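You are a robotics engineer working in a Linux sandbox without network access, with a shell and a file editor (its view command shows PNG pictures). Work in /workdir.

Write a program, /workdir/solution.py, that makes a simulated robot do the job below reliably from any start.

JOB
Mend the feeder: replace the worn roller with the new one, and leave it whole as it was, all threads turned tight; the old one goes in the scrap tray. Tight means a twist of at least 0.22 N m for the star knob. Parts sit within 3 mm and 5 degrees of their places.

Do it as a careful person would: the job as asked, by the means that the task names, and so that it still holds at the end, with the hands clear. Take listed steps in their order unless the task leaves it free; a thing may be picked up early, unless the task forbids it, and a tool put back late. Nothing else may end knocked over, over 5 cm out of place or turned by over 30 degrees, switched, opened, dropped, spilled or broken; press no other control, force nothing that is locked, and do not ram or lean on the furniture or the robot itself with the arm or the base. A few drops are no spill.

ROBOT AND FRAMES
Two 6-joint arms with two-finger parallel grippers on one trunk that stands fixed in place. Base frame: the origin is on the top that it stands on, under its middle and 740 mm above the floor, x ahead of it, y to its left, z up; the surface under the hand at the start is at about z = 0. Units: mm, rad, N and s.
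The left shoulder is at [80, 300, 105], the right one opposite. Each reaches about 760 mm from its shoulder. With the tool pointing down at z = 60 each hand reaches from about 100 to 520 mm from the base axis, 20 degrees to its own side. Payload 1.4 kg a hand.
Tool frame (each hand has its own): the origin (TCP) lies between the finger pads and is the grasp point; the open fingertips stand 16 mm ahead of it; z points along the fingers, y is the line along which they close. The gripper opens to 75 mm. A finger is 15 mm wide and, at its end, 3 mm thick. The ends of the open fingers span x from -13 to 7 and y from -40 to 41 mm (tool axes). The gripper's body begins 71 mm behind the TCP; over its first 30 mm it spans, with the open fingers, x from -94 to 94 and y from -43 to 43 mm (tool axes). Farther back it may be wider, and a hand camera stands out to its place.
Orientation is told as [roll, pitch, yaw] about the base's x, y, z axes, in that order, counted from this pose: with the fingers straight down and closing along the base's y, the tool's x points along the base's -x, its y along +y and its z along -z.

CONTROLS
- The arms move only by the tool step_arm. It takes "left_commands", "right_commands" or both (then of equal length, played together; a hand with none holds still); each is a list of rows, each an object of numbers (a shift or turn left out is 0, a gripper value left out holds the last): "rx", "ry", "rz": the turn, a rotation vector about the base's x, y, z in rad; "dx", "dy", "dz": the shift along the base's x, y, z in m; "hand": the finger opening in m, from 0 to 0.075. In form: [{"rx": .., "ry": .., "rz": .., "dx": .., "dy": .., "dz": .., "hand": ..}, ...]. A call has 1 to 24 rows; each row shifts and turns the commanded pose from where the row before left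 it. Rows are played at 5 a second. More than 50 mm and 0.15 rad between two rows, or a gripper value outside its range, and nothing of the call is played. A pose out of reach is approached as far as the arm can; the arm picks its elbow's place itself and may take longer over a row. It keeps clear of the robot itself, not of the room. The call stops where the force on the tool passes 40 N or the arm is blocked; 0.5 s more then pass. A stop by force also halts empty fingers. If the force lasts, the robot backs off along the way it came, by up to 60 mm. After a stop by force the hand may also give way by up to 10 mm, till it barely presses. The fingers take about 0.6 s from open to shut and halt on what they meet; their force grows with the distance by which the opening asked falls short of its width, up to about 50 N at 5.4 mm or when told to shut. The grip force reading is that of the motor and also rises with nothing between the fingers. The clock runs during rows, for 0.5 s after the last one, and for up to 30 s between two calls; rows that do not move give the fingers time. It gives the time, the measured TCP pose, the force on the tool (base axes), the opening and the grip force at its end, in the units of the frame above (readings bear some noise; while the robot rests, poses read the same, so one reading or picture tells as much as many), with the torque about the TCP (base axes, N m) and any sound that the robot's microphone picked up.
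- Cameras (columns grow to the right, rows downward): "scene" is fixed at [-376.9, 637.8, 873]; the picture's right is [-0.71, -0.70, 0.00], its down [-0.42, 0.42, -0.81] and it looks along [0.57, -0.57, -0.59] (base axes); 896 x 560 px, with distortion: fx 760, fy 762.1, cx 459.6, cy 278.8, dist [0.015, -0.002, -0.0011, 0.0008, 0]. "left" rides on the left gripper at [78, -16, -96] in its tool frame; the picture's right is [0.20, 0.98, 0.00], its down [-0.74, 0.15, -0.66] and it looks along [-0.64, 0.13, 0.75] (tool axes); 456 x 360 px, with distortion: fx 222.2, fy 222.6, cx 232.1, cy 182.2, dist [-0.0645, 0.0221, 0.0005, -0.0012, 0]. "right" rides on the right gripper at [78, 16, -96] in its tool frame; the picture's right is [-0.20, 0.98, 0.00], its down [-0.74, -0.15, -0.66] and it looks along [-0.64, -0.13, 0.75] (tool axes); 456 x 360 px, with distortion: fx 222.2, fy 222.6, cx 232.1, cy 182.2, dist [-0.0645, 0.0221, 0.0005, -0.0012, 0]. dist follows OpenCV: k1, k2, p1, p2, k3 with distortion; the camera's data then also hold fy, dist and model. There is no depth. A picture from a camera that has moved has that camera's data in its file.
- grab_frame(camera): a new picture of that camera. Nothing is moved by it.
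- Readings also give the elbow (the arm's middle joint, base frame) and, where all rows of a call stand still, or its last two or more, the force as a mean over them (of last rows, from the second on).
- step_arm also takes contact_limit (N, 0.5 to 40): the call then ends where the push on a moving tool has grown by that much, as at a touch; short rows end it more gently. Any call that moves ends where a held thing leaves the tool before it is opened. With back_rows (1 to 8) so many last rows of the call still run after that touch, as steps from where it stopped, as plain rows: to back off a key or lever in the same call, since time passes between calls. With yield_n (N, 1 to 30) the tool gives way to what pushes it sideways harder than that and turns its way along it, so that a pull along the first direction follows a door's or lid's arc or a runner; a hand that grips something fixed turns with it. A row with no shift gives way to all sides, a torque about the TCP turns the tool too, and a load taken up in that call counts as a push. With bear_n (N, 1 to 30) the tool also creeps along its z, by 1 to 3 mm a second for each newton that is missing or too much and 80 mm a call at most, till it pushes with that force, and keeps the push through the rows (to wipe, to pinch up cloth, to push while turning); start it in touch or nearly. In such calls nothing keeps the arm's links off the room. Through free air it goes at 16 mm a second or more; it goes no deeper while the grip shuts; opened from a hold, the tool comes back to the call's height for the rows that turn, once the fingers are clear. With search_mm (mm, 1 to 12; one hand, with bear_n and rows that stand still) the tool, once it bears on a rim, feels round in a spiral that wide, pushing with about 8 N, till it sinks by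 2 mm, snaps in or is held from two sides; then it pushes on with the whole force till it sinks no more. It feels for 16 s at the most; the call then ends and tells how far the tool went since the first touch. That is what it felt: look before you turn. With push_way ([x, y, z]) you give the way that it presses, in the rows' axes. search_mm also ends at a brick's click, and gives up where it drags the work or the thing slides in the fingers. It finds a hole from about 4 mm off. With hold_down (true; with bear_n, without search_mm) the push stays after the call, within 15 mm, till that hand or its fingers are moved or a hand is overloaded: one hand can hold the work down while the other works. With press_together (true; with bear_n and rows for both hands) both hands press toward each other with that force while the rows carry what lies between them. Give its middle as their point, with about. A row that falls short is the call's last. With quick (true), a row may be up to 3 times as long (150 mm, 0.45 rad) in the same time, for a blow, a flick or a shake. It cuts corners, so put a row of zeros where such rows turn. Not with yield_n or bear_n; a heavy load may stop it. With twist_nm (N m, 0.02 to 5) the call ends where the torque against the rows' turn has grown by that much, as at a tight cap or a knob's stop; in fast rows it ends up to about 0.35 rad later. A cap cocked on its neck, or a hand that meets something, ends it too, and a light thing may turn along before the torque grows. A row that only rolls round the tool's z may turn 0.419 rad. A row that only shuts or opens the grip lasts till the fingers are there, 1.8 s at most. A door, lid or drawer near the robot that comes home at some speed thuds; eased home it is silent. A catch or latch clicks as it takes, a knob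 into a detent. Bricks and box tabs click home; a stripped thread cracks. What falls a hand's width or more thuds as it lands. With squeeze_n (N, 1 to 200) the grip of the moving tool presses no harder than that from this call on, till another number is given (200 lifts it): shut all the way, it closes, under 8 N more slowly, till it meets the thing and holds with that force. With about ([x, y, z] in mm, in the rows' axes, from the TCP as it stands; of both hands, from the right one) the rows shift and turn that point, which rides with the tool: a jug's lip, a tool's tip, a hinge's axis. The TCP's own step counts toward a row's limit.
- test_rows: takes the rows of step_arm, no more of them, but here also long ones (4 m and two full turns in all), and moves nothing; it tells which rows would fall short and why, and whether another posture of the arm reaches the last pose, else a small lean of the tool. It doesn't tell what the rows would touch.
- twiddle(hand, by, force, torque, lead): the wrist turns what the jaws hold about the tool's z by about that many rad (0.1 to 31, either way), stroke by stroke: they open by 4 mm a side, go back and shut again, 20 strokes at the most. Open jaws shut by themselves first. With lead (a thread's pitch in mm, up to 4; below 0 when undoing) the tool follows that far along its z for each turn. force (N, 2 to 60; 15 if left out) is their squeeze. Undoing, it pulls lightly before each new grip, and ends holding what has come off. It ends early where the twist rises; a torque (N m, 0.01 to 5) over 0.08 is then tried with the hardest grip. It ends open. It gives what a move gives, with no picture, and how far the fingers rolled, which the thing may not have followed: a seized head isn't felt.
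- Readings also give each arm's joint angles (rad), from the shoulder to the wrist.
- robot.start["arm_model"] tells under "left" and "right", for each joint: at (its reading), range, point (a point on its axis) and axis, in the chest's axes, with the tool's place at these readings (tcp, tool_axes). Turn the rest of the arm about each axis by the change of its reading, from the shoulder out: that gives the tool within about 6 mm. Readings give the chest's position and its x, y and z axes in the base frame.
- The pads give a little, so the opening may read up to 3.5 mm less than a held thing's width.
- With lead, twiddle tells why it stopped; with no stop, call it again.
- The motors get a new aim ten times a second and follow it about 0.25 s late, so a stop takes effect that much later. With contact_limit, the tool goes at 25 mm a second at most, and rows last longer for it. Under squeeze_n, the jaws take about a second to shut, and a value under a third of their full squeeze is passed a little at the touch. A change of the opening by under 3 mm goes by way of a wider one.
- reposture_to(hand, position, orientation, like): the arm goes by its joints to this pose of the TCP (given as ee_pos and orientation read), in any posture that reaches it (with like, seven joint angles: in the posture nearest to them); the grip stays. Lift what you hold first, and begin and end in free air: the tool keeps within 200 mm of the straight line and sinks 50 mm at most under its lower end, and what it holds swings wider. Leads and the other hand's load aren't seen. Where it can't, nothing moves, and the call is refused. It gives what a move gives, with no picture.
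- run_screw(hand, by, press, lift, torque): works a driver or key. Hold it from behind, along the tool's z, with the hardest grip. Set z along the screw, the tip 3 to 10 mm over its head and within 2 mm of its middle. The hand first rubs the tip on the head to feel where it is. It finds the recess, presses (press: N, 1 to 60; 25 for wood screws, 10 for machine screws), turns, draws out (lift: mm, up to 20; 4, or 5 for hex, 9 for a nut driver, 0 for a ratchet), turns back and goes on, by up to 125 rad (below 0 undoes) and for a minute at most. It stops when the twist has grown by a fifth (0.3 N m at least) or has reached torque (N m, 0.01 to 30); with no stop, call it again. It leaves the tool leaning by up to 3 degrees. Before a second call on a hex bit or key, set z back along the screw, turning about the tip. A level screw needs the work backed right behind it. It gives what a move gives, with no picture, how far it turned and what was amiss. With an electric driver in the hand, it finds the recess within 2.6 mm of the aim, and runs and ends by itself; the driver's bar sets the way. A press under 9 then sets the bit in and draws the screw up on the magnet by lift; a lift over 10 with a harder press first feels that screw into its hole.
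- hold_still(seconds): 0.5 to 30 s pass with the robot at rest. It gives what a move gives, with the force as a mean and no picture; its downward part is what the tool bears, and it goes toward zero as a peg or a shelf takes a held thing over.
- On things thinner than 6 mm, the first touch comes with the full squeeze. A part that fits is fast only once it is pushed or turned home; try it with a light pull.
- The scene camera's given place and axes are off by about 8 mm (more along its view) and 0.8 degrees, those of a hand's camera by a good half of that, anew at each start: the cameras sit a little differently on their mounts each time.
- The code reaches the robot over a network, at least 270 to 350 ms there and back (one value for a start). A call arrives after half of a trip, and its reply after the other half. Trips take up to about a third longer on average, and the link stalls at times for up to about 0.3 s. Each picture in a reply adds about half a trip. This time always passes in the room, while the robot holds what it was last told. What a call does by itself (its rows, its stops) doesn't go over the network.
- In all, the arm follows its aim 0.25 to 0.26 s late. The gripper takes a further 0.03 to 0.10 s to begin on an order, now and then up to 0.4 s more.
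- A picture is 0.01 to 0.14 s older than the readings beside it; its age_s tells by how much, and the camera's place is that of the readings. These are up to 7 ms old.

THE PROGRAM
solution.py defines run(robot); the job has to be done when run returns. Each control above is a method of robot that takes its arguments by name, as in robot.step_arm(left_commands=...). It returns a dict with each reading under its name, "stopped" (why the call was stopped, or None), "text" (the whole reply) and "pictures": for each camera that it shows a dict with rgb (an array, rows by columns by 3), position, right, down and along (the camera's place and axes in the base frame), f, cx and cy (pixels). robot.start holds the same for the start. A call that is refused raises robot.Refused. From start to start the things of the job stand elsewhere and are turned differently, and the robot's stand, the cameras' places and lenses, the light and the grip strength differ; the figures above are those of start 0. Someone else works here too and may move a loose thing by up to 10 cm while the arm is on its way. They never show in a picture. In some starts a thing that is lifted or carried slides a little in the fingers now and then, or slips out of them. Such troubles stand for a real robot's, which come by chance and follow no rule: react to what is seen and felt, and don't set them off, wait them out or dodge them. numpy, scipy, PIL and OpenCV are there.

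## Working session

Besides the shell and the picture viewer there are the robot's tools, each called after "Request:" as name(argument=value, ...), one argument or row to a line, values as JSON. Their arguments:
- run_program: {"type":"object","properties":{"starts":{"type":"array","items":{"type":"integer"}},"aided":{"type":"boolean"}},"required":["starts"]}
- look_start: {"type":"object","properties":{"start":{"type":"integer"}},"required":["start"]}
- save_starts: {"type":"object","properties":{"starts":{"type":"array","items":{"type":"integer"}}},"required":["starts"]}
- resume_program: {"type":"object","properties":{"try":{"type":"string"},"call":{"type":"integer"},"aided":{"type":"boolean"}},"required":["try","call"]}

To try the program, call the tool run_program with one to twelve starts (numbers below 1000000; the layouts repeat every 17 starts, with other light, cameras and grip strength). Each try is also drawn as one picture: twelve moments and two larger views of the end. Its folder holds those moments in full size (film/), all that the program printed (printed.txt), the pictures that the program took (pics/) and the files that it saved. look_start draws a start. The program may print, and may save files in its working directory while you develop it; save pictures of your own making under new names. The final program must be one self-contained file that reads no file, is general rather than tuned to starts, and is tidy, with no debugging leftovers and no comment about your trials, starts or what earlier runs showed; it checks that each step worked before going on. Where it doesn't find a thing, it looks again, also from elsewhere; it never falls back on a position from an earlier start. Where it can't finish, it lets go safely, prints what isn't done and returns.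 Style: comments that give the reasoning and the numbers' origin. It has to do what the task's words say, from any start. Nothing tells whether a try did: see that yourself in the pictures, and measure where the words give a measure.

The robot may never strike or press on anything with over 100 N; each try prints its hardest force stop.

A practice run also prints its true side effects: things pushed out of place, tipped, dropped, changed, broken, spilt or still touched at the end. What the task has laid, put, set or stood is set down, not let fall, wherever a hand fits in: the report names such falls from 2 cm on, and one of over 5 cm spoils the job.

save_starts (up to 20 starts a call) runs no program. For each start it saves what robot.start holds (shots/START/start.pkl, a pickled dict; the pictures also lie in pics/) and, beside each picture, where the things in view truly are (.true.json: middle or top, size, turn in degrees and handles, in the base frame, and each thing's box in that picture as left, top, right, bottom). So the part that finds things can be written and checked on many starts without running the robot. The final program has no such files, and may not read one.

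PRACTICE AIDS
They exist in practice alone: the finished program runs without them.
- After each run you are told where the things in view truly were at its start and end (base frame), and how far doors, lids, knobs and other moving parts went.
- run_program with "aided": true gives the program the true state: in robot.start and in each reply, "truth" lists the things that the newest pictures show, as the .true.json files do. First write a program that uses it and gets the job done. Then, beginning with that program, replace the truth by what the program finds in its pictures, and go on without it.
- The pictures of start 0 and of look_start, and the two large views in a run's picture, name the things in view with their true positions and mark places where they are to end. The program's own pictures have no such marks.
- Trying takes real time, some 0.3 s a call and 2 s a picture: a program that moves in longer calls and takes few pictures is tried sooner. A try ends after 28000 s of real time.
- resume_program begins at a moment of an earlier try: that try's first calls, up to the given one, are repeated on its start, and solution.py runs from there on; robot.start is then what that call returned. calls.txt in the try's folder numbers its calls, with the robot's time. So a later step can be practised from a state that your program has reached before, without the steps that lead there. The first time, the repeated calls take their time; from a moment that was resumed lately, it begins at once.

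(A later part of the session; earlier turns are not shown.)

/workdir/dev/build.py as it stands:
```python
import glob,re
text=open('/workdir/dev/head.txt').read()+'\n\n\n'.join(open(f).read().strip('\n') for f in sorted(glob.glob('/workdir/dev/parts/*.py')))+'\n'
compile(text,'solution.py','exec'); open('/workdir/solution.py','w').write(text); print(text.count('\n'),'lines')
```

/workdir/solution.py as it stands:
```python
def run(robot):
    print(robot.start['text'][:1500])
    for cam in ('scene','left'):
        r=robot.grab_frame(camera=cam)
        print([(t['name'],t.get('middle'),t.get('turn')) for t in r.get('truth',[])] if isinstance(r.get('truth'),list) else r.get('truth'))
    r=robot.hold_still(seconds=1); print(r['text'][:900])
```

```bash
cd /workdir; python3 dev/build.py; wc -l solution.py; awk 'length>120' dev/parts/*.py; diff -r dev/parts_042 dev/parts; cat dev/many2.sh
```

```text
2483 lines
2483 solution.py
diff -r dev/parts_042/60_bench.py dev/parts/60_bench.py
237,242c237,239
<     def route(self, arm, goal, width):
<         """Steps that lead straight up and to a place above the goal, or None. A loose roller may stand anywhere,
<         unseen. Only the leaflet asks for over 190 mm; rather than climb it, the hand is drawn in for the way round."""
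<         heights, body = np.maximum(self.heights(margin=12), ROLLER.size[2]), arm.skin(max(arm.width(), width or 0))
<         if arm.held:
<             body = np.vstack([body, apply(arm.in_hand, arm.held.kind.skin)])
---
>     def arc(self, arm, goal, body, heights):
>         """Clear tool poses that end above the goal, or None. Only the leaflet asks for over 190 mm; rather
>         than climb it, the hand is drawn in for the way round."""
250,255c247,260
<         if not paths:
<             return None
<         path = min(paths, key=lambda path: path[:, 2, 3].max())
<         path[:, 2, 3] = [path[max(k - 1, 0):k + 2, 2, 3].max() for k in range(len(path))]
<         # The tool trails its command, so it waits a row at the top before it goes sideways.
<         return arm.line(arm.read(), arm.as_read(path[0]), 20) + [(arm.as_read(T), width) for T in path]
---
>         return min(paths, key=lambda path: path[:, 2, 3].max(), default=None)
> 
>     def route(self, arm, goal, width):
>         """Steps that lead straight up and to a place above the goal, or None. A loose roller may stand anywhere,
>         unseen. A load may slide down the fingers: it gets 8 mm more where the arm reaches that high."""
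>         heights, hand = np.maximum(self.heights(margin=12), ROLLER.size[2]), arm.skin(max(arm.width(), width or 0))
>         loads = [apply(arm.in_hand, arm.held.kind.skin) + slide * UP for slide in (8, 0)] if arm.held else [hand[:0]]
>         for load in loads:
>             path = self.arc(arm, goal, np.vstack([hand, load]), heights)
>             if path is not None:
>                 # The tool trails its command, so it waits a row at the top before it goes sideways.
>                 path[:, 2, 3] = [path[max(k - 1, 0):k + 2, 2, 3].max() for k in range(len(path))]
>                 return arm.line(arm.read(), arm.as_read(path[0]), 20) + [(arm.as_read(T), width) for T in path]
>         return None
diff -r dev/parts_042/70_scout.py dev/parts/70_scout.py
34c34,35
<             if arm.drive(steps):
---
>             played = arm.drive(steps)
>             if played and np.linalg.norm((arm.aim - arm.read())[:2, 3]) < 12:      # friction leaves up to 10 mm
37c38,42
<             if not arm.fell_short:
---
>             if played:      # something holds it back softly: take the push off, and see how the load hangs
>                 arm.press(arm.true())
>                 if arm.held:
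>                     self.look(arm)
>             elif not arm.fell_short:
39c44
<             if arm.too_near:
---
>             elif arm.too_near:
#!/bin/bash
# many2.sh tag "layouts" seed troubles pitch : one core, logs in /tmp/mk/tag_N.txt
for l in $2; do V=1 nice -n 15 python3 /workdir/dev/mock.py $l $3 ${4:-n} $5 > /tmp/mk/$1_$l.txt 2>&1; done
```

```bash
cd /workdir; mkdir -p /tmp/mk; (bash dev/many2.sh ta "3 8 0 1 13" 1 n &  bash dev/many2.sh tb "5 6 9 11 15" 2 msd; wait); for f in /tmp/mk/ta_*.txt /tmp/mk/tb_*.txt; do echo == $f; tail -n 4 $f | cut -c1-220; done
```

```text
Still running in the background as job /tmp/bash_jobs.1000/460a55ee3855 (pid 13693).
```

```bash
cd /workdir; cat dev/head.txt; cat dev/parts/70_scout.py
```

```text
"""Mends the feeder: takes off the knobs, the bar and the worn roller's collar, scraps the worn roller, and
builds it all up again with the new one. Lengths are in mm, angles in rad, poses are 4x4 matrices.

The arms read degrees wrong, so every close picture is fitted to the feeder's known outline and corrects
them. Every step checks its result and can be begun again from the state that it finds."""


# ---------------------------------------------------------------- moving about and looking

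# A guess at a part's pose scores the share of right colour times the share of its outline that is found. It is
# sure with over half of each, worth a closer look with a third of each, and a glint may leave only a sixth.
SURE, LIKELY, FAINT = 0.28, 0.1, 0.03


class Scout:
    """Both arms and all cameras. Places count from the feeder: each camera is fitted to its outline."""

    def __init__(self, robot):
        self.link = Link(robot)
        self.arms = [Arm(self.link, side) for side in ("left", "right")]
        self.bench = Bench([arm.foot for arm in self.arms])
        self.first_views = {name: self.link.view(name, picture) for name, picture in robot.start["pictures"].items()}
        self.first_views["scene"].robot = self.own_parts()
        self.feeder_in_scene = None      # its place as the scene camera has it
        self.working = None

    # -- moving

    def travel(self, arm, goal, width=None):
        """Goes to a place above the goal. One arm works at a time; the other waits off to its side."""
        if self.working not in (None, arm):
            self.rest(self.working)
        self.working = arm
        for _ in range(3):
            steps = self.bench.route(arm, goal, width)
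            if steps is None:
                raise Trouble(f"the {arm.side} hand has no clear way to {np.round(goal[:3, 3])}")
            arm.anchor()
            played = arm.drive(steps)
            if played and np.linalg.norm((arm.aim - arm.read())[:2, 3]) < 12:      # friction leaves up to 10 mm
                return
            self.check_grip(arm)
            if played:      # something holds it back softly: take the push off, and see how the load hangs
                arm.press(arm.true())
                if arm.held:
                    self.look(arm)
            elif not arm.fell_short:
                break
            elif arm.too_near:
                hand = apply(arm.true(), arm.skin(arm.width()))
                away = (hand[:, None] - self.bench.pillars).reshape(-1, 3) * [1, 1, 0]
                arm.move(shifted(arm.true(), 9 * unit(min(away, key=np.linalg.norm))))
        raise Trouble(f"the {arm.side} hand was stopped on its way")

    def rest(self, arm):
        heading = np.sign(arm.foot[1])
        self.travel(arm, tool_pose(arm.around(heading, 220, 175), heading))
        self.working = None

    def gaze(self, arm, place, swing=0.0, height=175):
        """Puts the hand's camera where it sees a place in the part of its picture that the fingers leave free."""
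        side, distance = np.sign(arm.foot[1]), arm.distance(place)
        heading = side * np.clip(side * arm.heading(place), -1.4, 2.4)      # the hand cannot pass between foot and post
        swing = np.copysign(max(abs(swing), min((200 - distance) / 70, 1.4)), swing)      # near the foot: from the side
        radius = np.clip(distance - 30 * np.cos(swing), 170, 350 + max(175 - height, 0))
        lean = np.clip(np.arctan2(distance - radius - 30, height + 65), 0, 0.6)
        self.travel(arm, arm.leaned(tool_pose(arm.around(heading, radius, height), heading + swing), lean),
                    None if arm.held else 75)

    # -- pictures

    def own_parts(self):
        return [item for arm in self.arms for item in arm.items() + arm.links()] + [POST]

    def scene(self):
        view = self.link.view("scene")
        view.robot = self.own_parts()
        return self.trued(view)

    def trued(self, view):
        """Shifts the scene camera by the error with which it sees the feeder."""
        if self.feeder_in_scene is not None:
            view.T = shifted(view.given, self.bench.frame.T[:3, 3] - self.feeder_in_scene)
        return view

    def look(self, arm, rough=False):
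        """A picture from the hand, which also corrects what is known of the hand and of its load.
        view.fixed tells whether the feeder was made out in it."""
        view = self.link.view(arm.side)
        self.check_grip(arm)
        view.fixed = self.bench.frame is not None and self.take_bearings(arm, view, rough)
        view.T = arm.true() @ arm.mount
        if arm.held:
            self.fit_held(arm, view)
        view.robot = self.own_parts()
        if arm.calibrated:
            self.bench.note(view, close=True)
        return view

    def take_bearings(self, arm, view, rough):
        rates = arm.settle_doubt()
        tool, spread, landmarks = arm.true(), rates @ arm.doubt @ rates.T, self.bench.landmarks()
        pivot, start = tool[:3, 3], np.zeros(6)

        def place_camera(twist):
            view.T = twist_pose(twist, pivot) @ tool @ arm.mount
            return self.bench.things() + arm.items(view.T @ inv(arm.mount))

        for _ in range(2 if rough else 0):
            # The apparent turn is shared out between a shift and a turn by how doubtful each of them is.
            turn = rough_turn(view, landmarks, place_camera(start), 80)
            sight = self.bench.frame.T[:3, 3] + 50 * UP - view.T[:3, 3]
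            across = np.cross(sight, np.eye(3)).T / (sight @ sight)
            effect = np.hstack([across, np.eye(3) + across @ np.cross(np.eye(3), view.T[:3, 3] - pivot).T])
            start = start + spread @ effect.T @ np.linalg.solve(effect @ spread @ effect.T, turn)
        for reaches in [(10, 8, 6, 4, 3, 2, 2)] if rough else [(5, 3, 2, 2), (10, 7, 5, 3, 2, 2)]:
            fit = align(view, landmarks, place_camera(start), pivot, spread, reaches, start, camera=True)
            fixed = fit.share > 0.55 and fit.count > 30
            if fixed:
                arm.learn(rates, twist_of(view.T @ inv(tool @ arm.mount), pivot), fit.info)
            if fixed or fit.count < 10:
                break
        return fixed

    def check_grip(self, arm):
        """The jaws are told to shut, so they close on whatever leaves them."""
        part = arm.held
        if part is None:
            return
        part.T = arm.true() @ arm.in_hand
        if arm.width() < arm.closed_to - 6:
            arm.held, part.state, part.fallen = None, "lost", True
            raise Trouble(f"the {part.name} slipped out of the fingers")

    def fit_held(self, arm, view):
        """Finds how the part lies in the fingers. It can slide in the pads' plane and turn in it."""
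        tool, part = arm.true(), arm.held
        others = self.bench.things() + gripper_items(tool, arm.width())
        axes = np.kron(np.eye(2), tool[:3, :3])

        def fitted(start, spread, reaches):
            item = Item("held", part.solids, tool @ twist_pose(start, GRIP_POINT) @ arm.settled_as)
            spread = axes @ np.diag(np.square(spread)) @ axes.T
            fit = align(view, [item], others + [item], apply(tool, GRIP_POINT), spread, reaches, step=1.5)
            return fit, inv(tool) @ item.T

        # The distance from the camera shows only in the outline's size, which glints falsify by 1 %. So
        # the part is kept near where it was, unless the picture plainly says that it has slid.
        fit, in_hand = fitted(np.zeros(6), [0.8, 0.4, 0.45, 0.002, 0.008, 0.01], (6, 4, 3, 2, 2))
        moved = np.linalg.norm(apply(in_hand, part.kind.middle) - apply(arm.settled_as, part.kind.middle))
        if fit.share < 0.6 or moved > 2.2:
            tries = [(fitted(np.array([x, 0, z, 0, turn, 0]), [3, 0.4, 3, 0.002, 0.03, 0.01], (8, 6, 4, 3, 2, 2)), turn)
                     for x, z in ((0, 0), (-6, 0), (6, 0), (0, 6), (-6, 6), (6, 6), (0, 12)) for turn in (-0.2, 0, 0.2)]
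            (slid_fit, slid), _ = max(tries, key=lambda found: found[0][0].count * (1 - abs(found[1])))
            if slid_fit.count >= (fit.count if moved > 2.2 else 1.3 * fit.count + 6) and slid_fit.share > 0.55:
                fit, in_hand, arm.settled_as = slid_fit, slid, slid
        arm.in_hand, part.T = in_hand, tool @ in_hand

    # -- getting to know the place

    def spot_feeder(self, view, levels=(0.0,)):
        T = feeder_in(view, levels)
        if T is not None:
            self.bench.set_feeder(upright(T[:3, 3] * [1, 1, 0], yaw_of(T)))
        return T

    def find_feeder(self):
        """Sends the arms to their sides and looks for the feeder: with the scene camera, else with the hands."""
        for arm in self.arms:
            arm.move(shifted(arm.true(), max(175 - arm.true()[2, 3], 0) * UP))      # up first, over the knobs
            self.rest(arm)
        for view in (self.scene(), self.first_views["scene"]):
            T = self.spot_feeder(view, (0, -30, 30))
            if T is not None:
                self.feeder_in_scene = T[:3, 3]
                return
        for arm in self.arms:
            for heading in np.radians([0, -35, -70]) * np.sign(arm.foot[1]):
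                self.gaze(arm, arm.around(heading, 320, 0))
                if self.spot_feeder(self.look(arm)) is not None:
                    return
        raise Trouble("the feeder was not found")

    def calibrate(self, arm):
        """Fits the hand's camera to its fingers, then the arm's errors to the feeder, seen from three sides."""
        shots = [(self.first_views[arm.side], 75.0)]
        for swing in (0.0, 0.8, -0.8):
            for width in (30, 75):
                arm.grip(width)
                shots.append((self.link.view(arm.side), arm.width()))
            mount, share = fit_mount(shots, arm.mount, arm.side == "right")
            if share > 0.5:
                break
            self.gaze(arm, self.bench.frame.T[:3, 3], swing)      # another background for the black fingers
        arm.mount, views = mount, []
        for y, swing in ((0, 0.0), (70, 0.8), (-70, -0.8), (-70, 0.4), (70, -0.4), (0, 0.0), (0, 0.6), (0, -0.6)):
            self.gaze(arm, apply(self.bench.frame.T, [0, y, 0]), swing)
            view = self.look(arm, rough=len(views) < 1)
            if not view.fixed and not views and not any(other.calibrated for other in self.arms):
                self.spot_feeder(view)      # it is not where it seemed to be from afar
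            views += [view] if view.fixed else []
            if len(views) == 3:
                break
        if not views:
            raise Trouble(f"the {arm.side} hand's camera does not make out the feeder")
        arm.calibrated = True
        return views

    # -- the loose things

    def weigh(self, part, T, views, shift, rise=0.7, tilt=0.002):
        """Fits a guess to the pictures. Gives how well their colours and edges bear it out, and the fitted
        pose. A wrong height shows in the second picture, since the guess may no longer shift there."""
        item, scores = Item(part.name, part.solids, T), []
        for view in views:
            others = self.bench.things(part) + view.robot
            fit = refine(view, item, others, (10, 7, 5, 3, 2, 2) if shift > 2 else (4, 3, 2), shift, rise, tilt=tilt)
            sight, match = judge(view, part.kind, item.T, others)
            scores.append(match * np.sqrt(fit.share * fit.least) if sight > 0.12 else 0.1)
            shift = min(shift, 1.5) if sight > 0.12 else shift
        return np.mean(scores), item.T

    def locate(self, part, views, least):
        """Whether the pictures show the part, wherever it has got to; if so, notes it there. One that has
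        slipped may be on a shaft or stud, on the plate or the bar, or in the tray."""
        bench, kind, last = self.bench, part.kind, None if part.T is None else part.kind.footing(part.T) * [1, 1, 0]
        levels = [0.0] + [TRAY_FLOOR] * (part.fallen or kind is WORN) + [PLATE_TOP, KNOB_SEAT] * part.fallen
        tops, found = bench.tops(part), []
        if part.fallen:
            found += [(*self.weigh(part, T, views, 0.7), T) for T in part.perches()]
            on_pegs = [self.weigh(part, T, views, 2.5, 2.5, 0.3 * tilt_of(T) + 0.002) for T in bench.pegs(part)]
            found += [(score, T, None) for score, T in on_pegs if score > SURE]
        for view in views:
            others = bench.things(part) + view.robot
            for place in patches(view, kind, others, levels, last):
                if place[2] == 0 or abs(bench.at(tops, place) - place[2]) < 3.5:
                    found += [(*self.weigh(part, T, views, 5.0), None) for T in guesses(view, kind, others, place, 0.25)
                              if last is None or bench.bears(tops, kind, T)]

        def belief(guess):
            """The leaflet's drawings look like the parts, so being far from the last place counts against a guess."""
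            far = 0 if last is None else min(max(np.linalg.norm(guess[1][:2, 3] - last[:2]) - 100, 0) / 1200, 0.25)
            return guess[0] - 0.03 * (tilt_of(guess[1]) > 0.3) - far

        if not found or belief(max(found, key=belief)) < least:
            return False
        _, T, perch = max(found, key=belief)
        if perch is not None and np.isclose(perch[2, 3], part.seat[2, 3]):
            T = perch
        if kind is BAR and T[:3, 0] @ part.T[:3, 0] < 0:
            T = T @ upright((0, 0, 0), np.pi)
        part.T, part.state = T, "loose" if perch is None or kind is KNOB else "seated"
        return True

    def pictures_of(self, part, places, swings, height=175):
        arm = min(self.arms, key=lambda arm: abs(arm.distance(part.middle()) - 300) + 100 * (arm is not self.working))
        if not arm.calibrated:
            self.calibrate(arm)
        for place, swing in product(places, swings):
            self.gaze(arm, place, swing, height)
            yield self.look(arm)

    def inspect(self, part):
        """Only close pictures from two sides tell for sure how a part lies, and on what."""
        place = part.middle()
        views = list(self.pictures_of(part, [place], (0.8, -0.8), min(place[2] + 75 + part.kind.size[0], 175)))
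        return self.locate(part, views, SURE)

    def inspect_bar(self, bar):
        """A bar that has fallen may lean on something or stand on its edge. That takes pictures from all round:
        of where it fell, and then of both halves of what those show."""
        last, views = bar.T, list(self.pictures_of(bar, [bar.middle()], (1.2, 0, -1.2)))
        if self.locate(bar, views, SURE) and bar.state == "seated":
            return True
        bar.T, bar.state = last, "lost"
        T, _ = tumbled_bar(views, self.bench.things(), last)
        views += self.pictures_of(bar, apply(T, [[-80, 0, 0], [80, 0, 0]]), (-0.8, 0.8))
        T, votes = tumbled_bar(views, self.bench.things(), pose(last[:3, :3], T[:3, 3]))
        if (votes > 5).sum() >= 3:
            bar.T, bar.state = T, "loose"
        return bar.state == "loose"

    def lookouts(self, last):
        """Pictures of ever more of the bench: around the last place first, and now and then the scene's."""
        if self.working and last is not None:
            self.gaze(self.working, last)
            yield self.look(self.working)
        last = self.bench.frame.T[:3, 3] if last is None else last
        stations = [(arm, arm.around(heading, distance, 0)) for arm in self.arms
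                    for heading in np.radians([-75, -50, -25, 0, 25, 50, 75]) for distance in (150, 360)]
        stations.sort(key=lambda station: np.linalg.norm(station[1] - last) + 150 * (station[0] is not self.working))
        for count, (arm, place) in enumerate(stations):
            if count % 4 == 0:
                yield self.scene()
            if not arm.calibrated:
                self.calibrate(arm)
            self.gaze(arm, place, 0.01 * (-1) ** (count // 2))
            yield self.look(arm)

    def search(self, part, views=()):
        """Finds a part that is lost or has not been seen yet, in the pictures at hand or in new ones. At the
        start a plain sighting will do: the hand looks again before it grips."""
        last = part.T
        if last is None and any(self.locate(part, [view], SURE) and part.standing() for view in views):
            return
        part.T, part.state = last, "lost"
        if part.kind is BAR and (part.fallen or not part.standing()) and self.inspect_bar(part):
            return
        for view in chain(views, self.lookouts(None if last is None else part.middle())):
            if self.locate(part, [view], LIKELY) and self.inspect(part):
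                return
            part.T, part.state = last, "lost"
        raise Trouble(f"the {part.name} was not found")

    def confirm(self, part, view, least=SURE):
        """Whether a close picture shows a loose part at its place; if so, corrects that."""
        score, T = self.weigh(part, part.T, [view], 5.0)
        # A bar that has moved along by one or two of its holes still suits most of its old outline.
        rivals = [T @ pose(None, [x, 0, 0]) for x in (-117, -58, 58, 117) if part.kind is BAR]
        there = score > least and all(self.weigh(part, rival, [view], 5.0)[0] < score + 0.05 for rival in rivals)
        if there:
            part.T = T
        return there

    def track(self, arm, part):
        """The same with a new picture, but a part that is not seen there is searched for. A glint can hide it
        from one side: if it turns up at its place after all, the hand comes back and a faint likeness will do."""
        was, tool, width = part.T, arm.true(), None if arm.held else arm.width()
        view = self.look(arm)
        if self.confirm(part, view):
            return True
        self.search(part, [view])
        if part.state != "loose" or cdist(apply(was, part.kind.skin), apply(part.T, part.kind.skin)).min(1).max() > 7:
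            return False
        part.T = was
        self.travel(arm, tool, width)
        self.confirm(part, self.look(arm), FAINT)
        return True
```

```bash
cd /workdir; uptime; ps aux | grep mock | head; for f in /tmp/mk/ta_*.txt /tmp/mk/tb_*.txt; do echo == $f; tail -n 4 $f | cut -c1-220; done
```

```text
 10:19:32 up 18:55,  0 users,  load average: 1.15, 1.06, 0.70
agent    13856  0.0  0.0   4320  2652 ?        S    10:19   0:00 grep mock
== /tmp/mk/ta_0.txt
639    wring 0.42 -> True  
643    sight_knob W(left,0.09,90) -> 96.69  
643 done: put on the left knob
RESULT ['0', '1', 'n'] ('OK', [0.43, 0.43]) tests 0 sim 650 calls 268 pics 67 cpu 33 (mock 15)
== /tmp/mk/ta_1.txt
640    wring 0.42 -> True  
643    sight_knob W(left,0,90) -> 97.24  
643 done: put on the left knob
RESULT ['1', '1', 'n'] ('OK', [0.32, 0.43]) tests 1 sim 648 calls 270 pics 67 cpu 32 (mock 14)
== /tmp/mk/ta_13.txt
582    wring 0.43 -> True  
585    sight_knob W(left,0,90) -> 97.09  
585 done: put on the left knob
RESULT ['13', '1', 'n'] ('OK', [0.43, 0.43]) tests 2 sim 589 calls 249 pics 62 cpu 30 (mock 15)
== /tmp/mk/ta_3.txt
615    wring 0.43 -> True  
618    sight_knob W(left,0,90) -> 96.69  
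618 done: put on the left knob
RESULT ['3', '1', 'n'] ('OK', [0.43, 0.43]) tests 8 sim 621 calls 258 pics 62 cpu 27 (mock 14)
== /tmp/mk/ta_8.txt
597    wring 0.43 -> True  
600    sight_knob W(left,0,90) -> 97.03  
600 done: put on the left knob
RESULT ['8', '1', 'n'] ('OK', [0.43, 0.43]) tests 4 sim 603 calls 254 pics 62 cpu 24 (mock 12)
== /tmp/mk/tb_11.txt
2203    locate right knob _ 0.28 -> False  
2203    inspect right knob -> False  2.0s
2214    locate right knob _ 0.10 -> False  
2214    locate right knob _ 0.10 -> True  
== /tmp/mk/tb_5.txt
709    wring 0.43 -> True  
712    sight_knob W(left,0,90) -> 97.15  
712 done: put on the left knob
RESULT ['5', '2', 'msd'] ('OK', [0.43, 0.43]) tests 16 sim 717 calls 314 pics 80 cpu 47 (mock 16)
== /tmp/mk/tb_6.txt
693    wring 0.44 -> True  
696    sight_knob W(left,0,90) -> 96.90  
696 done: put on the left knob
RESULT ['6', '2', 'msd'] ('OK', [0.43, 0.43]) tests 4 sim 699 calls 302 pics 79 cpu 40 (mock 16)
== /tmp/mk/tb_9.txt
689    wring 0.43 -> True  
692    sight_knob W(left,0,90) -> 96.97  
692 done: put on the left knob
RESULT ['9', '2', 'msd'] ('OK', [0.32, 0.43]) tests 6 sim 695 calls 304 pics 81 cpu 41 (mock 15)
```

```bash
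cd /workdir; grep -n -i -E "mock|slip|trouble|drop|fall" /tmp/mk/tb_11.txt | head -30; grep -n "" /tmp/mk/tb_11.txt | sed -n 20,110p | cut -c1-170
```

```text
20:210    MOCK drop knob0 [361.16  75.9   16.3 ] 0.0
21:210 the right knob slipped out of the fingers
31:244    MOCK moved knob1 [12.96 14.43  0.  ]
72:497    MOCK moved new [-2.49  2.6   0.  ]
176:1103    MOCK t=1103 OUT of reach [380.11 116.2  138.55]
20:210    MOCK drop knob0 [361.16  75.9   16.3 ] 0.0
21:210 the right knob slipped out of the fingers
22:217    locate right knob _ 0.10 -> False  
23:217    locate right knob _ 0.10 -> True  
24:225    locate right knob _ 0.28 -> False  1.6s
25:225    inspect right knob -> False  3.1s
26:228    locate right knob _ 0.10 -> False  
27:231    locate right knob _ 0.10 -> False  
28:235    locate right knob _ 0.10 -> False  
29:238    locate right knob _ 0.10 -> False  
30:238    locate right knob _ 0.10 -> True  2.0s
31:244    MOCK moved knob1 [12.96 14.43  0.  ]
32:255    locate right knob _ 0.28 -> False  
33:255    inspect right knob -> False  1.8s
34:265    locate right knob _ 0.10 -> True  
35:274    locate right knob _ 0.28 -> False  1.9s
36:274    inspect right knob -> False  3.3s
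37:278    locate right knob _ 0.10 -> True  
38:286    locate right knob _ 0.28 -> False  
39:286    inspect right knob -> False  2.0s
40:290    locate right knob _ 0.10 -> True  
41:300    locate right knob _ 0.28 -> False  
42:300    inspect right knob -> False  2.4s
43:304    locate right knob _ 0.10 -> True  
44:313    locate right knob _ 0.28 -> False  
45:313    inspect right knob -> False  1.8s
46:314    locate right knob _ 0.10 -> True  
47:323    locate right knob _ 0.28 -> False  1.6s
48:323    inspect right knob -> False  2.8s
49:349    calibrate right -> _  2.4s
50:353    locate right knob _ 0.10 -> True  
51:370    locate right knob _ 0.28 -> False  1.5s
52:370    inspect right knob -> False  3.4s
53:376    locate right knob _ 0.10 -> True  
54:386    locate right knob _ 0.28 -> False  
55:386    inspect right knob -> False  2.2s
56:399    locate right knob _ 0.10 -> True  
57:417    locate right knob _ 0.28 -> False  1.5s
58:417    inspect right knob -> False  3.5s
59:425    locate right knob _ 0.10 -> True  
60:435    locate right knob _ 0.28 -> False  
61:435    inspect right knob -> False  2.5s
62:436    locate right knob _ 0.10 -> True  
63:445    locate right knob _ 0.28 -> False  
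64:445    inspect right knob -> False  2.8s
65:450    locate right knob _ 0.10 -> True  
66:459    locate right knob _ 0.28 -> False  
67:459    inspect right knob -> False  2.3s
68:469    locate right knob _ 0.10 -> True  
69:484    locate right knob _ 0.28 -> False  
70:484    inspect right knob -> False  2.2s
71:493    locate right knob _ 0.10 -> True  
72:497    MOCK moved new [-2.49  2.6   0.  ]
73:505    locate right knob _ 0.28 -> False  
74:505    inspect right knob -> False  1.8s
75:515    locate right knob _ 0.10 -> True  
76:530    locate right knob _ 0.28 -> False  
77:530    inspect right knob -> False  2.5s
78:531    locate right knob _ 0.10 -> True  
79:539    locate right knob _ 0.28 -> False  
80:539    inspect right knob -> False  2.0s
81:553    locate right knob _ 0.10 -> True  1.6s
82:570    locate right knob _ 0.28 -> False  
83:570    inspect right knob -> False  3.4s
84:576    locate right knob _ 0.10 -> True  
85:586    locate right knob _ 0.28 -> False  
86:586    inspect right knob -> False  2.7s
87:595    locate right knob _ 0.10 -> True  
88:610    locate right knob _ 0.28 -> False  
89:610    inspect right knob -> False  2.7s
90:619    locate right knob _ 0.10 -> True  
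91:633    locate right knob _ 0.28 -> False  
92:633    inspect right knob -> False  2.0s
93:634    locate right knob _ 0.10 -> True  
94:643    locate right knob _ 0.28 -> False  
95:643    inspect right knob -> False  2.1s
96:653    locate right knob _ 0.10 -> True  
97:668    locate right knob _ 0.28 -> False  
98:668    inspect right knob -> False  2.0s
99:676    locate right knob _ 0.10 -> True  
100:687    locate right knob _ 0.28 -> False  
101:687    inspect right knob -> False  2.0s
102:696    locate right knob _ 0.10 -> True  
103:709    locate right knob _ 0.28 -> False  
104:709    inspect right knob -> False  2.1s
105:717    locate right knob _ 0.10 -> True  
106:730    locate right knob _ 0.28 -> False  
107:730    inspect right knob -> False  1.8s
108:731    locate right knob _ 0.10 -> True  
109:740    locate right knob _ 0.28 -> False  
110:740    inspect right knob -> False  1.9s
```

```bash
cd /workdir; cat dev/parts/80_handle.py
```

```text
# ---------------------------------------------------------------- picking and placing

ANY_YAW = np.radians(np.arange(0, 360, 15))
GENTLY = {"contact_limit": 20}      # N; the joints' friction alone reads as up to 15
SLACK_GRIP, FULL_GRIP = 6, 200      # N; the first still carries a roller, the second lifts the limit
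SLANTS = (0.78, 0.68, 0.35, 0.0, -0.3, -0.48, -0.58)      # beyond these leans the gripper's body meets the bench


class Target:
    """Where a part is to rest: the place, the yaws allowed, and the height up to which a shaft guides it. With
    tilt, it is let go tilted by that much; with lean, at whatever tilt it has when the tool leans by that much."""

    def __init__(self, place, yaws=ANY_YAW, guided=0.0, tilt=0.0, lean=None):
        self.place, self.yaws, self.guided, self.tilt, self.lean = place, yaws, guided, tilt, lean

    def poses(self, kind, hold):
        """The part's poses there, when the tool has this pose in the part's frame."""
        T = pose(rot([self.tilt, 0, 0])) if self.lean is None else tool_pose((0, 0, 0), 0, self.lean) @ inv(hold)
        T = kind.grounded(T) if tilt_of(T) else T
        return [upright(self.place, yaw) @ T for yaw in self.yaws]


def seat_of(part):
    return Target(part.seat[:3, 3], [yaw_of(part.seat)] if part.kind is BAR else ANY_YAW, guided=part.entry + 4)


def turns_of(kind):
    """The turns about a standing part's axis at which the fingers find the same faces."""
    return np.arange(0, 6.28, max(kind.period, ANY_YAW[1]))


def hold_on(kind, turn, lean, back=0.0):
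    """The tool's pose in a part's frame: turned about the part's axis, leaned, and drawn back."""
    return tool_pose([0, 0, kind.grip_height], turn, lean) @ pose(None, -GRIP_POINT - back * UP)


def opening_for(kind, hold):
    """The part's width between the fingers, and 9 mm on either side."""
    return min(np.ptp(kind.skin @ hold[:3, 1]) + 18, 75)


def outcome(kind, hold, lean):
    """The tilt that a part drops to when it is let go with the tool at a lean, plus the angle that it drops by."""
    tilt = tilt_of(tool_pose((0, 0, 0), 0, lean) @ inv(hold))
    tilt = tilt if kind is KNOB else min(tilt, np.pi - tilt)      # the other parts' ends are alike
    rest = min(kind.tilts, key=lambda rest: abs(rest - tilt))
    return rest + abs(rest - tilt)


def odd_holds(part):
    """(cost, hold) for the grips on a part at any slant, and on the bar also away from its middle."""
    kind, axis = part.kind, part.T[:3, 2]
    if kind is BAR:
        upper_side = pose(rot([-np.pi / 2, 0, 0]), [0, 2, 7]) if on_side(part.T) else np.eye(4)
        return [(0.02 * back + 0.05 * abs(slant) + abs(x) / 200,
                 shifted(upper_side, [x, 0, 0]) @ hold_on(BAR, turn, slant, back))
                for x, turn, slant, back in product(range(-120, 121, 20), (0, np.pi), SLANTS[1:6], (0, 3))]
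    if abs(axis[2]) > 0.9:
        yaws = yaw_of(part.T) + turns_of(kind)
    else:
        yaws = np.arctan2(axis[1], axis[0]) + np.arange(0, 6.28, np.pi if kind is KNOB else np.pi / 2)
    middle = apply(part.T, kind.grip_height * UP if part.standing() else kind.skin.mean(0))
    return [(0.02 * back + 0.05 * abs(slant),
             inv(part.T) @ tool_pose(middle, yaw, slant) @ pose(None, -GRIP_POINT - back * UP))
            for yaw, slant, back in product(yaws, SLANTS, (0, 3, 6))]


def balanced(hold):
    """Whether a part can be lifted in a hold. The pads let the bar tip from 0.3 N m on, and a grip
    60 mm off its middle bears 0.18."""
    return abs(apply(hold, GRIP_POINT)[0]) < 61


class Handler(Scout):
    """Plans grips that suit both ends of a move, and carries parts."""

    # -- planning

    def best_pair(self, arm, kind, pairs, heights, guided, ahead):
        """Of (part's pose, hold) pairs, the one within reach and clear of other things at which the
        wrist is rolled the least. The fingers must close on a level line and lean by 47 degrees at most.
        Planning ahead asks for more room, since the grip will not come out just as planned."""
        gap_left, room = (1.5, 0.06) if ahead else (-2.5, 0.025)

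        def roll(tool):
            return abs(wrap(yaw_of(tool) - arm.heading(tool[:3, 3])))

        def cost(pair):
            return roll(pair[0] @ pair[1]) + np.pi * self.bench.mishaps(pair[0] @ pair[1])

        for T, hold in sorted(pairs, key=cost):
            tool = T @ hold
            if (tool[2, 2] < -0.68 and (abs(tool[2, 1]) < 0.2 or kind is BAR)
                    and roll(tool) < 2.0 and arm.distance(T[:3, 3]) < 640
                    and self.bench.clearance(heights, apply(tool, arm.skin(opening_for(kind, hold)))) > gap_left
                    and all(arm.reaches(shifted(tool, rise * UP), room) for rise in {0, max(guided - T[2, 3], 0)})
                    and arm.let_near(tool)):
                return T, hold
        return None

    def resting_pose(self, arm, part, hold, target, heights, ahead=False):
        pairs = [(T, hold) for T in target.poses(part.kind, hold)]
        pair = self.best_pair(arm, part.kind, pairs, heights, target.guided, ahead)
        return pair and pair[0]

    def serves(self, arm, part, hold, targets, heights):
        return any(self.resting_pose(arm, part, hold, target, heights, True) is not None for target in targets)

    def plan(self, part, targets_for, arms, leans=None):
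        """An arm and a hold that serve both where a standing part is and at one of that arm's targets."""
        kind, leans = part.kind, leans or (0, 0.09, 0.17, 0.26, 0.35, 0.45)      # a lean gains height
        guided = part.entry + 4 if part.state == "seated" else 0.0
        arms = sorted(arms, key=lambda arm: arm.distance(part.middle()))
        targets = {arm: targets_for(arm) for arm in arms}
        # A change of hands is worth it where it saves two steps of lean.
        options = sorted([(k + 1.5 * (arm is not self.working), arm, lean, back) for arm in arms
                          for k, lean in enumerate(leans) for back in (0, 3)], key=lambda option: option[0])
        for heights in (self.bench.heights(part, 6), self.bench.heights(part, 3)):
            for _, arm, lean, back in options:
                pairs = [(part.T, hold_on(kind, turn, lean, back)) for turn in turns_of(kind)]
                # The bar's two holds differ in where it can go without being swung round; the others' are all alike.
                groups = [[pair] for pair in pairs] if kind is BAR else [pairs]
                pairs = [self.best_pair(arm, kind, group, heights, guided, True) for group in groups]
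                for target, (_, hold) in product(targets[arm], filter(None, pairs)):
                    if self.serves(arm, part, hold, [target], heights):
                        return arm, hold
        return None

    def plan_awkward(self, part):
        """Any grip that gets a part out of a tight corner to a free place: at a slant, or off the bar's middle.
        A toppled part is let go with the tool leaning the other way. That turns it by up to 78 degrees, and it
        drops onto its end; where there is no room for that, it is laid across the arm's heading for next time."""
        kind, options = part.kind, []
        for cost, hold in odd_holds(part):
            tilt, last = min((outcome(kind, hold, lean), lean) for lean in SLANTS)
            options.append((cost + tilt * (kind is not BAR) + self.bench.mishaps(part.T @ hold), hold, last))
        spots = {arm: self.bench.spots(part, [arm])[:4] for arm in self.arms}
        for heights in (self.bench.heights(part, 3), self.bench.heights(part, 0)):
            for _, hold, last in sorted(options, key=lambda option: option[0]):
                for arm in sorted(self.arms, key=lambda arm: arm is not self.working):
                    if self.best_pair(arm, kind, [(part.T, hold)], heights, 0.0, True):
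                        targets = (self.sliding(part) if not balanced(hold) else
                                   self.parking(part, [arm]) if part.standing() or kind is BAR else
                                   self.slanted(arm, spots[arm], [last]))
                        if self.serves(arm, part, hold, targets, heights):
                            return arm, hold
        return None

    @staticmethod
    def slanted(arm, spots, leans):
        """With the wrist rolled by 75 to 90 degrees, both leans are in reach all over the bench."""
        return [Target(place, arm.heading(place) + np.radians([75, -75, 90, -90]), lean=lean)
                for lean in leans for place, _ in spots]

    def sliding(self, part):
        tilt = np.pi / 2 * on_side(part.T)
        return [Target(place, [yaw_of(part.T)], tilt=tilt) for place in self.bench.ways_out(part)]

    def parking(self, part, arms):
        """A bar on its edge topples once it leans by 24 degrees, so it is let go at 38."""
        spots = self.bench.spots(part, arms)
        if part.kind is not BAR:
            return [Target(place) for place, _ in spots]
        tilts = np.radians([90 - 38, 90 + 38]) if on_side(part.T) else [0.0]
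        return [Target(place, [yaw + turn], tilt=tilt) for turn in (0, np.pi) for place, yaw in spots for tilt in tilts]

    def fetch(self, part, targets_for, arms=None, leans=None):
        """Gets the part into a hand that can bring it to a target. Where no one grip does that, it is
        first stood up, or handed over on the bench."""
        for arm in self.arms:
            if arm.held:
                self.park(arm)
        for _ in range(8):
            if part.state == "lost":
                self.search(part)
            direct = plan = part.standing() and self.plan(part, targets_for, arms or self.arms, leans)
            if part.standing() and not direct:
                plan = self.plan(part, lambda arm: self.parking(part, self.arms), self.arms)
            arm, hold = plan or self.plan_awkward(part) or (None, None)
            if arm is None and self.working is None:
                raise Trouble(f"no hand can get hold of the {part.name}")
            if arm is None:
                self.rest(self.working)      # it may be in the other hand's way
            elif not arm.calibrated:
                self.calibrate(arm)      # its reach is known only then
            elif not balanced(hold):
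                self.drag(arm, part, hold)
            else:
                self.take(arm, part, hold)
                if direct:
                    return arm
                self.park(arm, shared=True)
        raise Trouble(f"no grip on the {part.name} suits where it has to go")

    # -- doing

    def steer(self, arm, goal, within, lever=0.0):
        """Small moves till the tool is at the goal; a turn counts as the way it makes at the lever's end."""
        for _ in range(4):
            shift, turn = gap(arm.true(), goal)
            if np.linalg.norm(shift[:2]) + lever * abs(turn[2]) < within and abs(shift[2]) < 1.5:
                return True
            if not arm.move(goal):
                raise Trouble(f"the {arm.side} hand met something")
        return False

    def lower(self, arm, goal):
        if not arm.move(goal, **GENTLY):
            self.check_grip(arm)
            self.bench.met.append(goal)
            raise Trouble(f"the {arm.side} hand met something on its way down")

    def close_on(self, arm, part, hold):
        """Shuts the fingers; the pads give, so they read up to 3.5 mm less than the part's width."""
        off = (inv(arm.true()) @ part.T - inv(hold))[:3, 3] * [1, 0, 1]      # the fingers centre it along y
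        arm.grip(0)
        width = np.ptp(part.kind.skin @ hold[:3, 1])
        if not -6 < arm.width() - width < 5:
            part.state = "lost" if part.state == "loose" else part.state
            raise Trouble(f"the fingers closed to {arm.width():.0f} mm on the {part.name}")
        arm.hold(part, shifted(inv(hold), off), arm.width())

    def grasp(self, arm, part, hold):
        self.travel(arm, part.T @ hold, opening_for(part.kind, hold))
        if part.state != "loose":
            self.look(arm)
        elif not self.track(arm, part):
            raise Trouble(f"the {part.name} was not where it had been")
        self.lower(arm, shifted(part.T @ hold, 2 * UP))
        view = self.look(arm)
        if part.state == "loose":
            self.confirm(part, view)      # the fingers may hide too much of it by now
        self.steer(arm, part.T @ hold, 1.2, part.kind.size[0] / 2)
        self.close_on(arm, part, hold)

    def drag(self, arm, part, hold):
        """Slides the bar along the bench: gripped near its end and lifted, it would tip in the fingers."""
        heights, targets = self.bench.heights(part, 0), self.sliding(part)
        self.grasp(arm, part, hold)
        poses = (self.resting_pose(arm, part, hold, target, heights) for target in targets)
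        goal = next((T for T in poses if T is not None), part.T)
        arm.press(shifted(arm.true(), (goal - part.T)[:3, 3] * [1, 1, 0]), 10, **GENTLY)
        self.release(arm, "loose")
        self.travel(arm, arm.true())
        self.search(part)

    def ease(self, arm, z):
        """Moves a roller along its shaft to a height, in a slack grip. The wrist gives under a load, which
        can cock a roller till it locks; held so lightly, it rights itself."""
        try:
            arm.grip(0, squeeze_n=SLACK_GRIP)
            arm.press(shifted(arm.true(), (z - arm.held.T[2, 3]) * UP), **GENTLY)
        finally:
            arm.grip(0, squeeze_n=FULL_GRIP)
        self.look(arm)

    def lift(self, arm, z):
        """Draws the held part straight up to a height; False if it holds on."""
        part = arm.held
        top = shifted(arm.true(), (z - part.T[2, 3]) * UP)
        lifted = arm.press(top, 15, contact_limit=30)
        self.check_grip(arm)
        if not lifted and part.deep_on_shaft():
            self.ease(arm, part.entry)
            lifted = arm.press(top, 15, contact_limit=30)
            self.check_grip(arm)
        return lifted

    def take(self, arm, part, hold):
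        state = part.state
        self.grasp(arm, part, hold)
        was = part.T
        lifted = self.lift(arm, max(part.entry + 5 if state == "seated" else 0, was[2, 3] + 20))
        if not lifted or part.T[2, 3] < was[2, 3] + 5:
            arm.press(was @ inv(arm.in_hand), **GENTLY)
            on_thread = part.kind is KNOB and was[2, 3] > KNOB_SEAT + 4
            self.release(arm, "seated" if on_thread else state)
            part.T = was
            raise Trouble(f"the {part.name} is stuck")
        self.look(arm)

    def release(self, arm, state):
        """Takes the push off first, or the open hand would spring down."""
        part, hold = arm.held, inv(arm.in_hand)
        self.check_grip(arm)
        arm.press(arm.true())
        arm.grip(opening_for(part.kind, hold))
        arm.held, part.state = None, state

    def carry(self, arm, targets):
        """Goes above the first target that suits the grip; gives it, and the part's pose there."""
        part, hold = arm.held, inv(arm.in_hand)
        for heights in (self.bench.heights(part, margin) for margin in (12, 6, 3, 0)):
            for target in targets:
                T = self.resting_pose(arm, part, hold, target, heights)
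                if T is not None and self.bench.route(arm, T @ hold, None):
                    self.travel(arm, T @ hold)
                    return target, T
        raise Trouble(f"the {part.name} cannot be brought to its place with this grip")

    def put(self, arm, T):
        """Lowers the part to rest at T. The last 5 mm lie beyond it: they allow for errors of height."""
        part = arm.held
        self.lower(arm, shifted(T, 8 * UP) @ inv(arm.in_hand))
        arm.press(shifted(T, -5 * UP) @ inv(arm.in_hand), **GENTLY)
        self.check_grip(arm)
        if part.T[2, 3] > T[2, 3] + 6:
            self.bench.met.append(T @ inv(arm.in_hand))
            raise Trouble(f"the {part.name} does not come down to rest")
        self.release(arm, "loose")
        part.T, part.fallen = shifted(T, (part.T[:3, 3] - T[:3, 3]) * [1, 1, 0]), False
        if part.kind is BAR and on_side(T):      # drawn straight up, the lower finger would set it on edge again
            arm.move(arm.true() @ pose(None, -35 * UP))
        self.travel(arm, arm.true())
        if tilt_of(T) > 0.01:
            self.search(part)      # it has dropped to some rest
        else:
            self.track(arm, part)

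    def set_down(self, arm, targets):
        part = arm.held
        for _ in range(3):
            target, T = self.carry(arm, targets)
            self.look(arm)
            if self.bench.fits(self.bench.elbow_room(part), part.kind, target.place, yaw_of(T), gap=18):
                return self.put(arm, T)
            targets = [other for other in targets if np.linalg.norm(other.place - target.place) > 60]
        raise Trouble(f"there is no free place for the {part.name}")

    def park(self, arm, shared=False):
        """Sets the held part down at a free place; shared prefers one that both arms reach."""
        part, hold = arm.held, inv(arm.in_hand)
        targets = (self.parking(part, self.arms) if shared else []) + self.parking(part, [arm])
        if part.kind is not BAR:
            leans = sorted(SLANTS, key=lambda lean: outcome(part.kind, hold, lean))
            targets += self.slanted(arm, self.bench.spots(part, [arm])[:5], leans)
        self.set_down(arm, targets)

    def line_up(self, arm, T):
        """Holds the part 3 mm over its shaft or stud, till a picture shows it on the axis."""
        part = arm.held
        over = shifted(T, (part.entry + 3 - T[2, 3]) * UP)
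        for _ in range(5):
            view = self.look(arm)
            if np.linalg.norm(rotvec(arm.in_hand[:3, :3].T @ arm.taken_as[:3, :3])) > 0.07:
                raise Trouble(f"the {part.name} has turned in the fingers")
            shift, turn = gap(part.T, over)
            miss = np.linalg.norm(shift[:2]) + part.kind.size[0] / 2 * abs(turn[2])
            if view.fixed and miss < 1.2 and abs(shift[2]) < 2:
                break
            self.steer(arm, over @ inv(arm.in_hand), 0.9, part.kind.size[0] / 2)
        arm.anchor()

    def feel_around(self, arm, T):
        """Pushes toward T along a spiral 3 mm wide, twisting a little for the bar's two ends. Friction holds
        the part off its command, so the spiral is shifted by as much as it stands off the axis."""
        centre = shifted(T, np.clip((T - arm.true() @ arm.in_hand)[:3, 3], -3, 3) * [1, 1, 0])
        twists = [np.r_[3 * np.sqrt(k / 23) * rot(0.9 * k * UP)[:, 0], 0.012 * np.sin(0.55 * k) * UP]
                  for k in range(1, 24)]
        poses = [twist_pose(twist, T[:3, 3]) @ centre for twist in twists] + [T]
        arm.drive([(arm.as_read(part_at @ inv(arm.in_hand)), None) for part_at in poses])

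    def push_to(self, arm, T, z, beyond):
        """Pushes the part down its axis to a height, feeling around if it stops short. The arm is a
        spring of 0.8 N/mm, so the way beyond sets the force."""
        part, goal = arm.held, shifted(T, (z - beyond - T[2, 3]) * UP)
        arm.press(goal @ inv(arm.in_hand), **GENTLY)
        self.check_grip(arm)
        if part.T[2, 3] > z + 2.5 and not part.deep_on_shaft():
            self.feel_around(arm, shifted(T, (max(z - beyond, part.T[2, 3] - 10) - T[2, 3]) * UP))
            arm.press(goal @ inv(arm.in_hand), **GENTLY)
            self.check_grip(arm)
        for _ in range(2):
            if part.T[2, 3] > z + 2.5 and part.deep_on_shaft():
                self.ease(arm, z - beyond)
        return part.T[2, 3] <= z + 2.5

    def insert(self, arm):
        """Slides the held part down its shaft or studs onto its seat, and lets go of it there."""
        part = arm.held
        _, T = self.carry(arm, [seat_of(part)])
        for _ in range(3):
            self.line_up(arm, T)
            if self.push_to(arm, T, part.entry - 6, 2) and self.push_to(arm, T, T[2, 3], 6):
                self.release(arm, "seated")
                part.T, part.fallen = T, False
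                return
            self.lift(arm, part.entry + 8)
        raise Trouble(f"the {part.name} does not go onto its seat")
```

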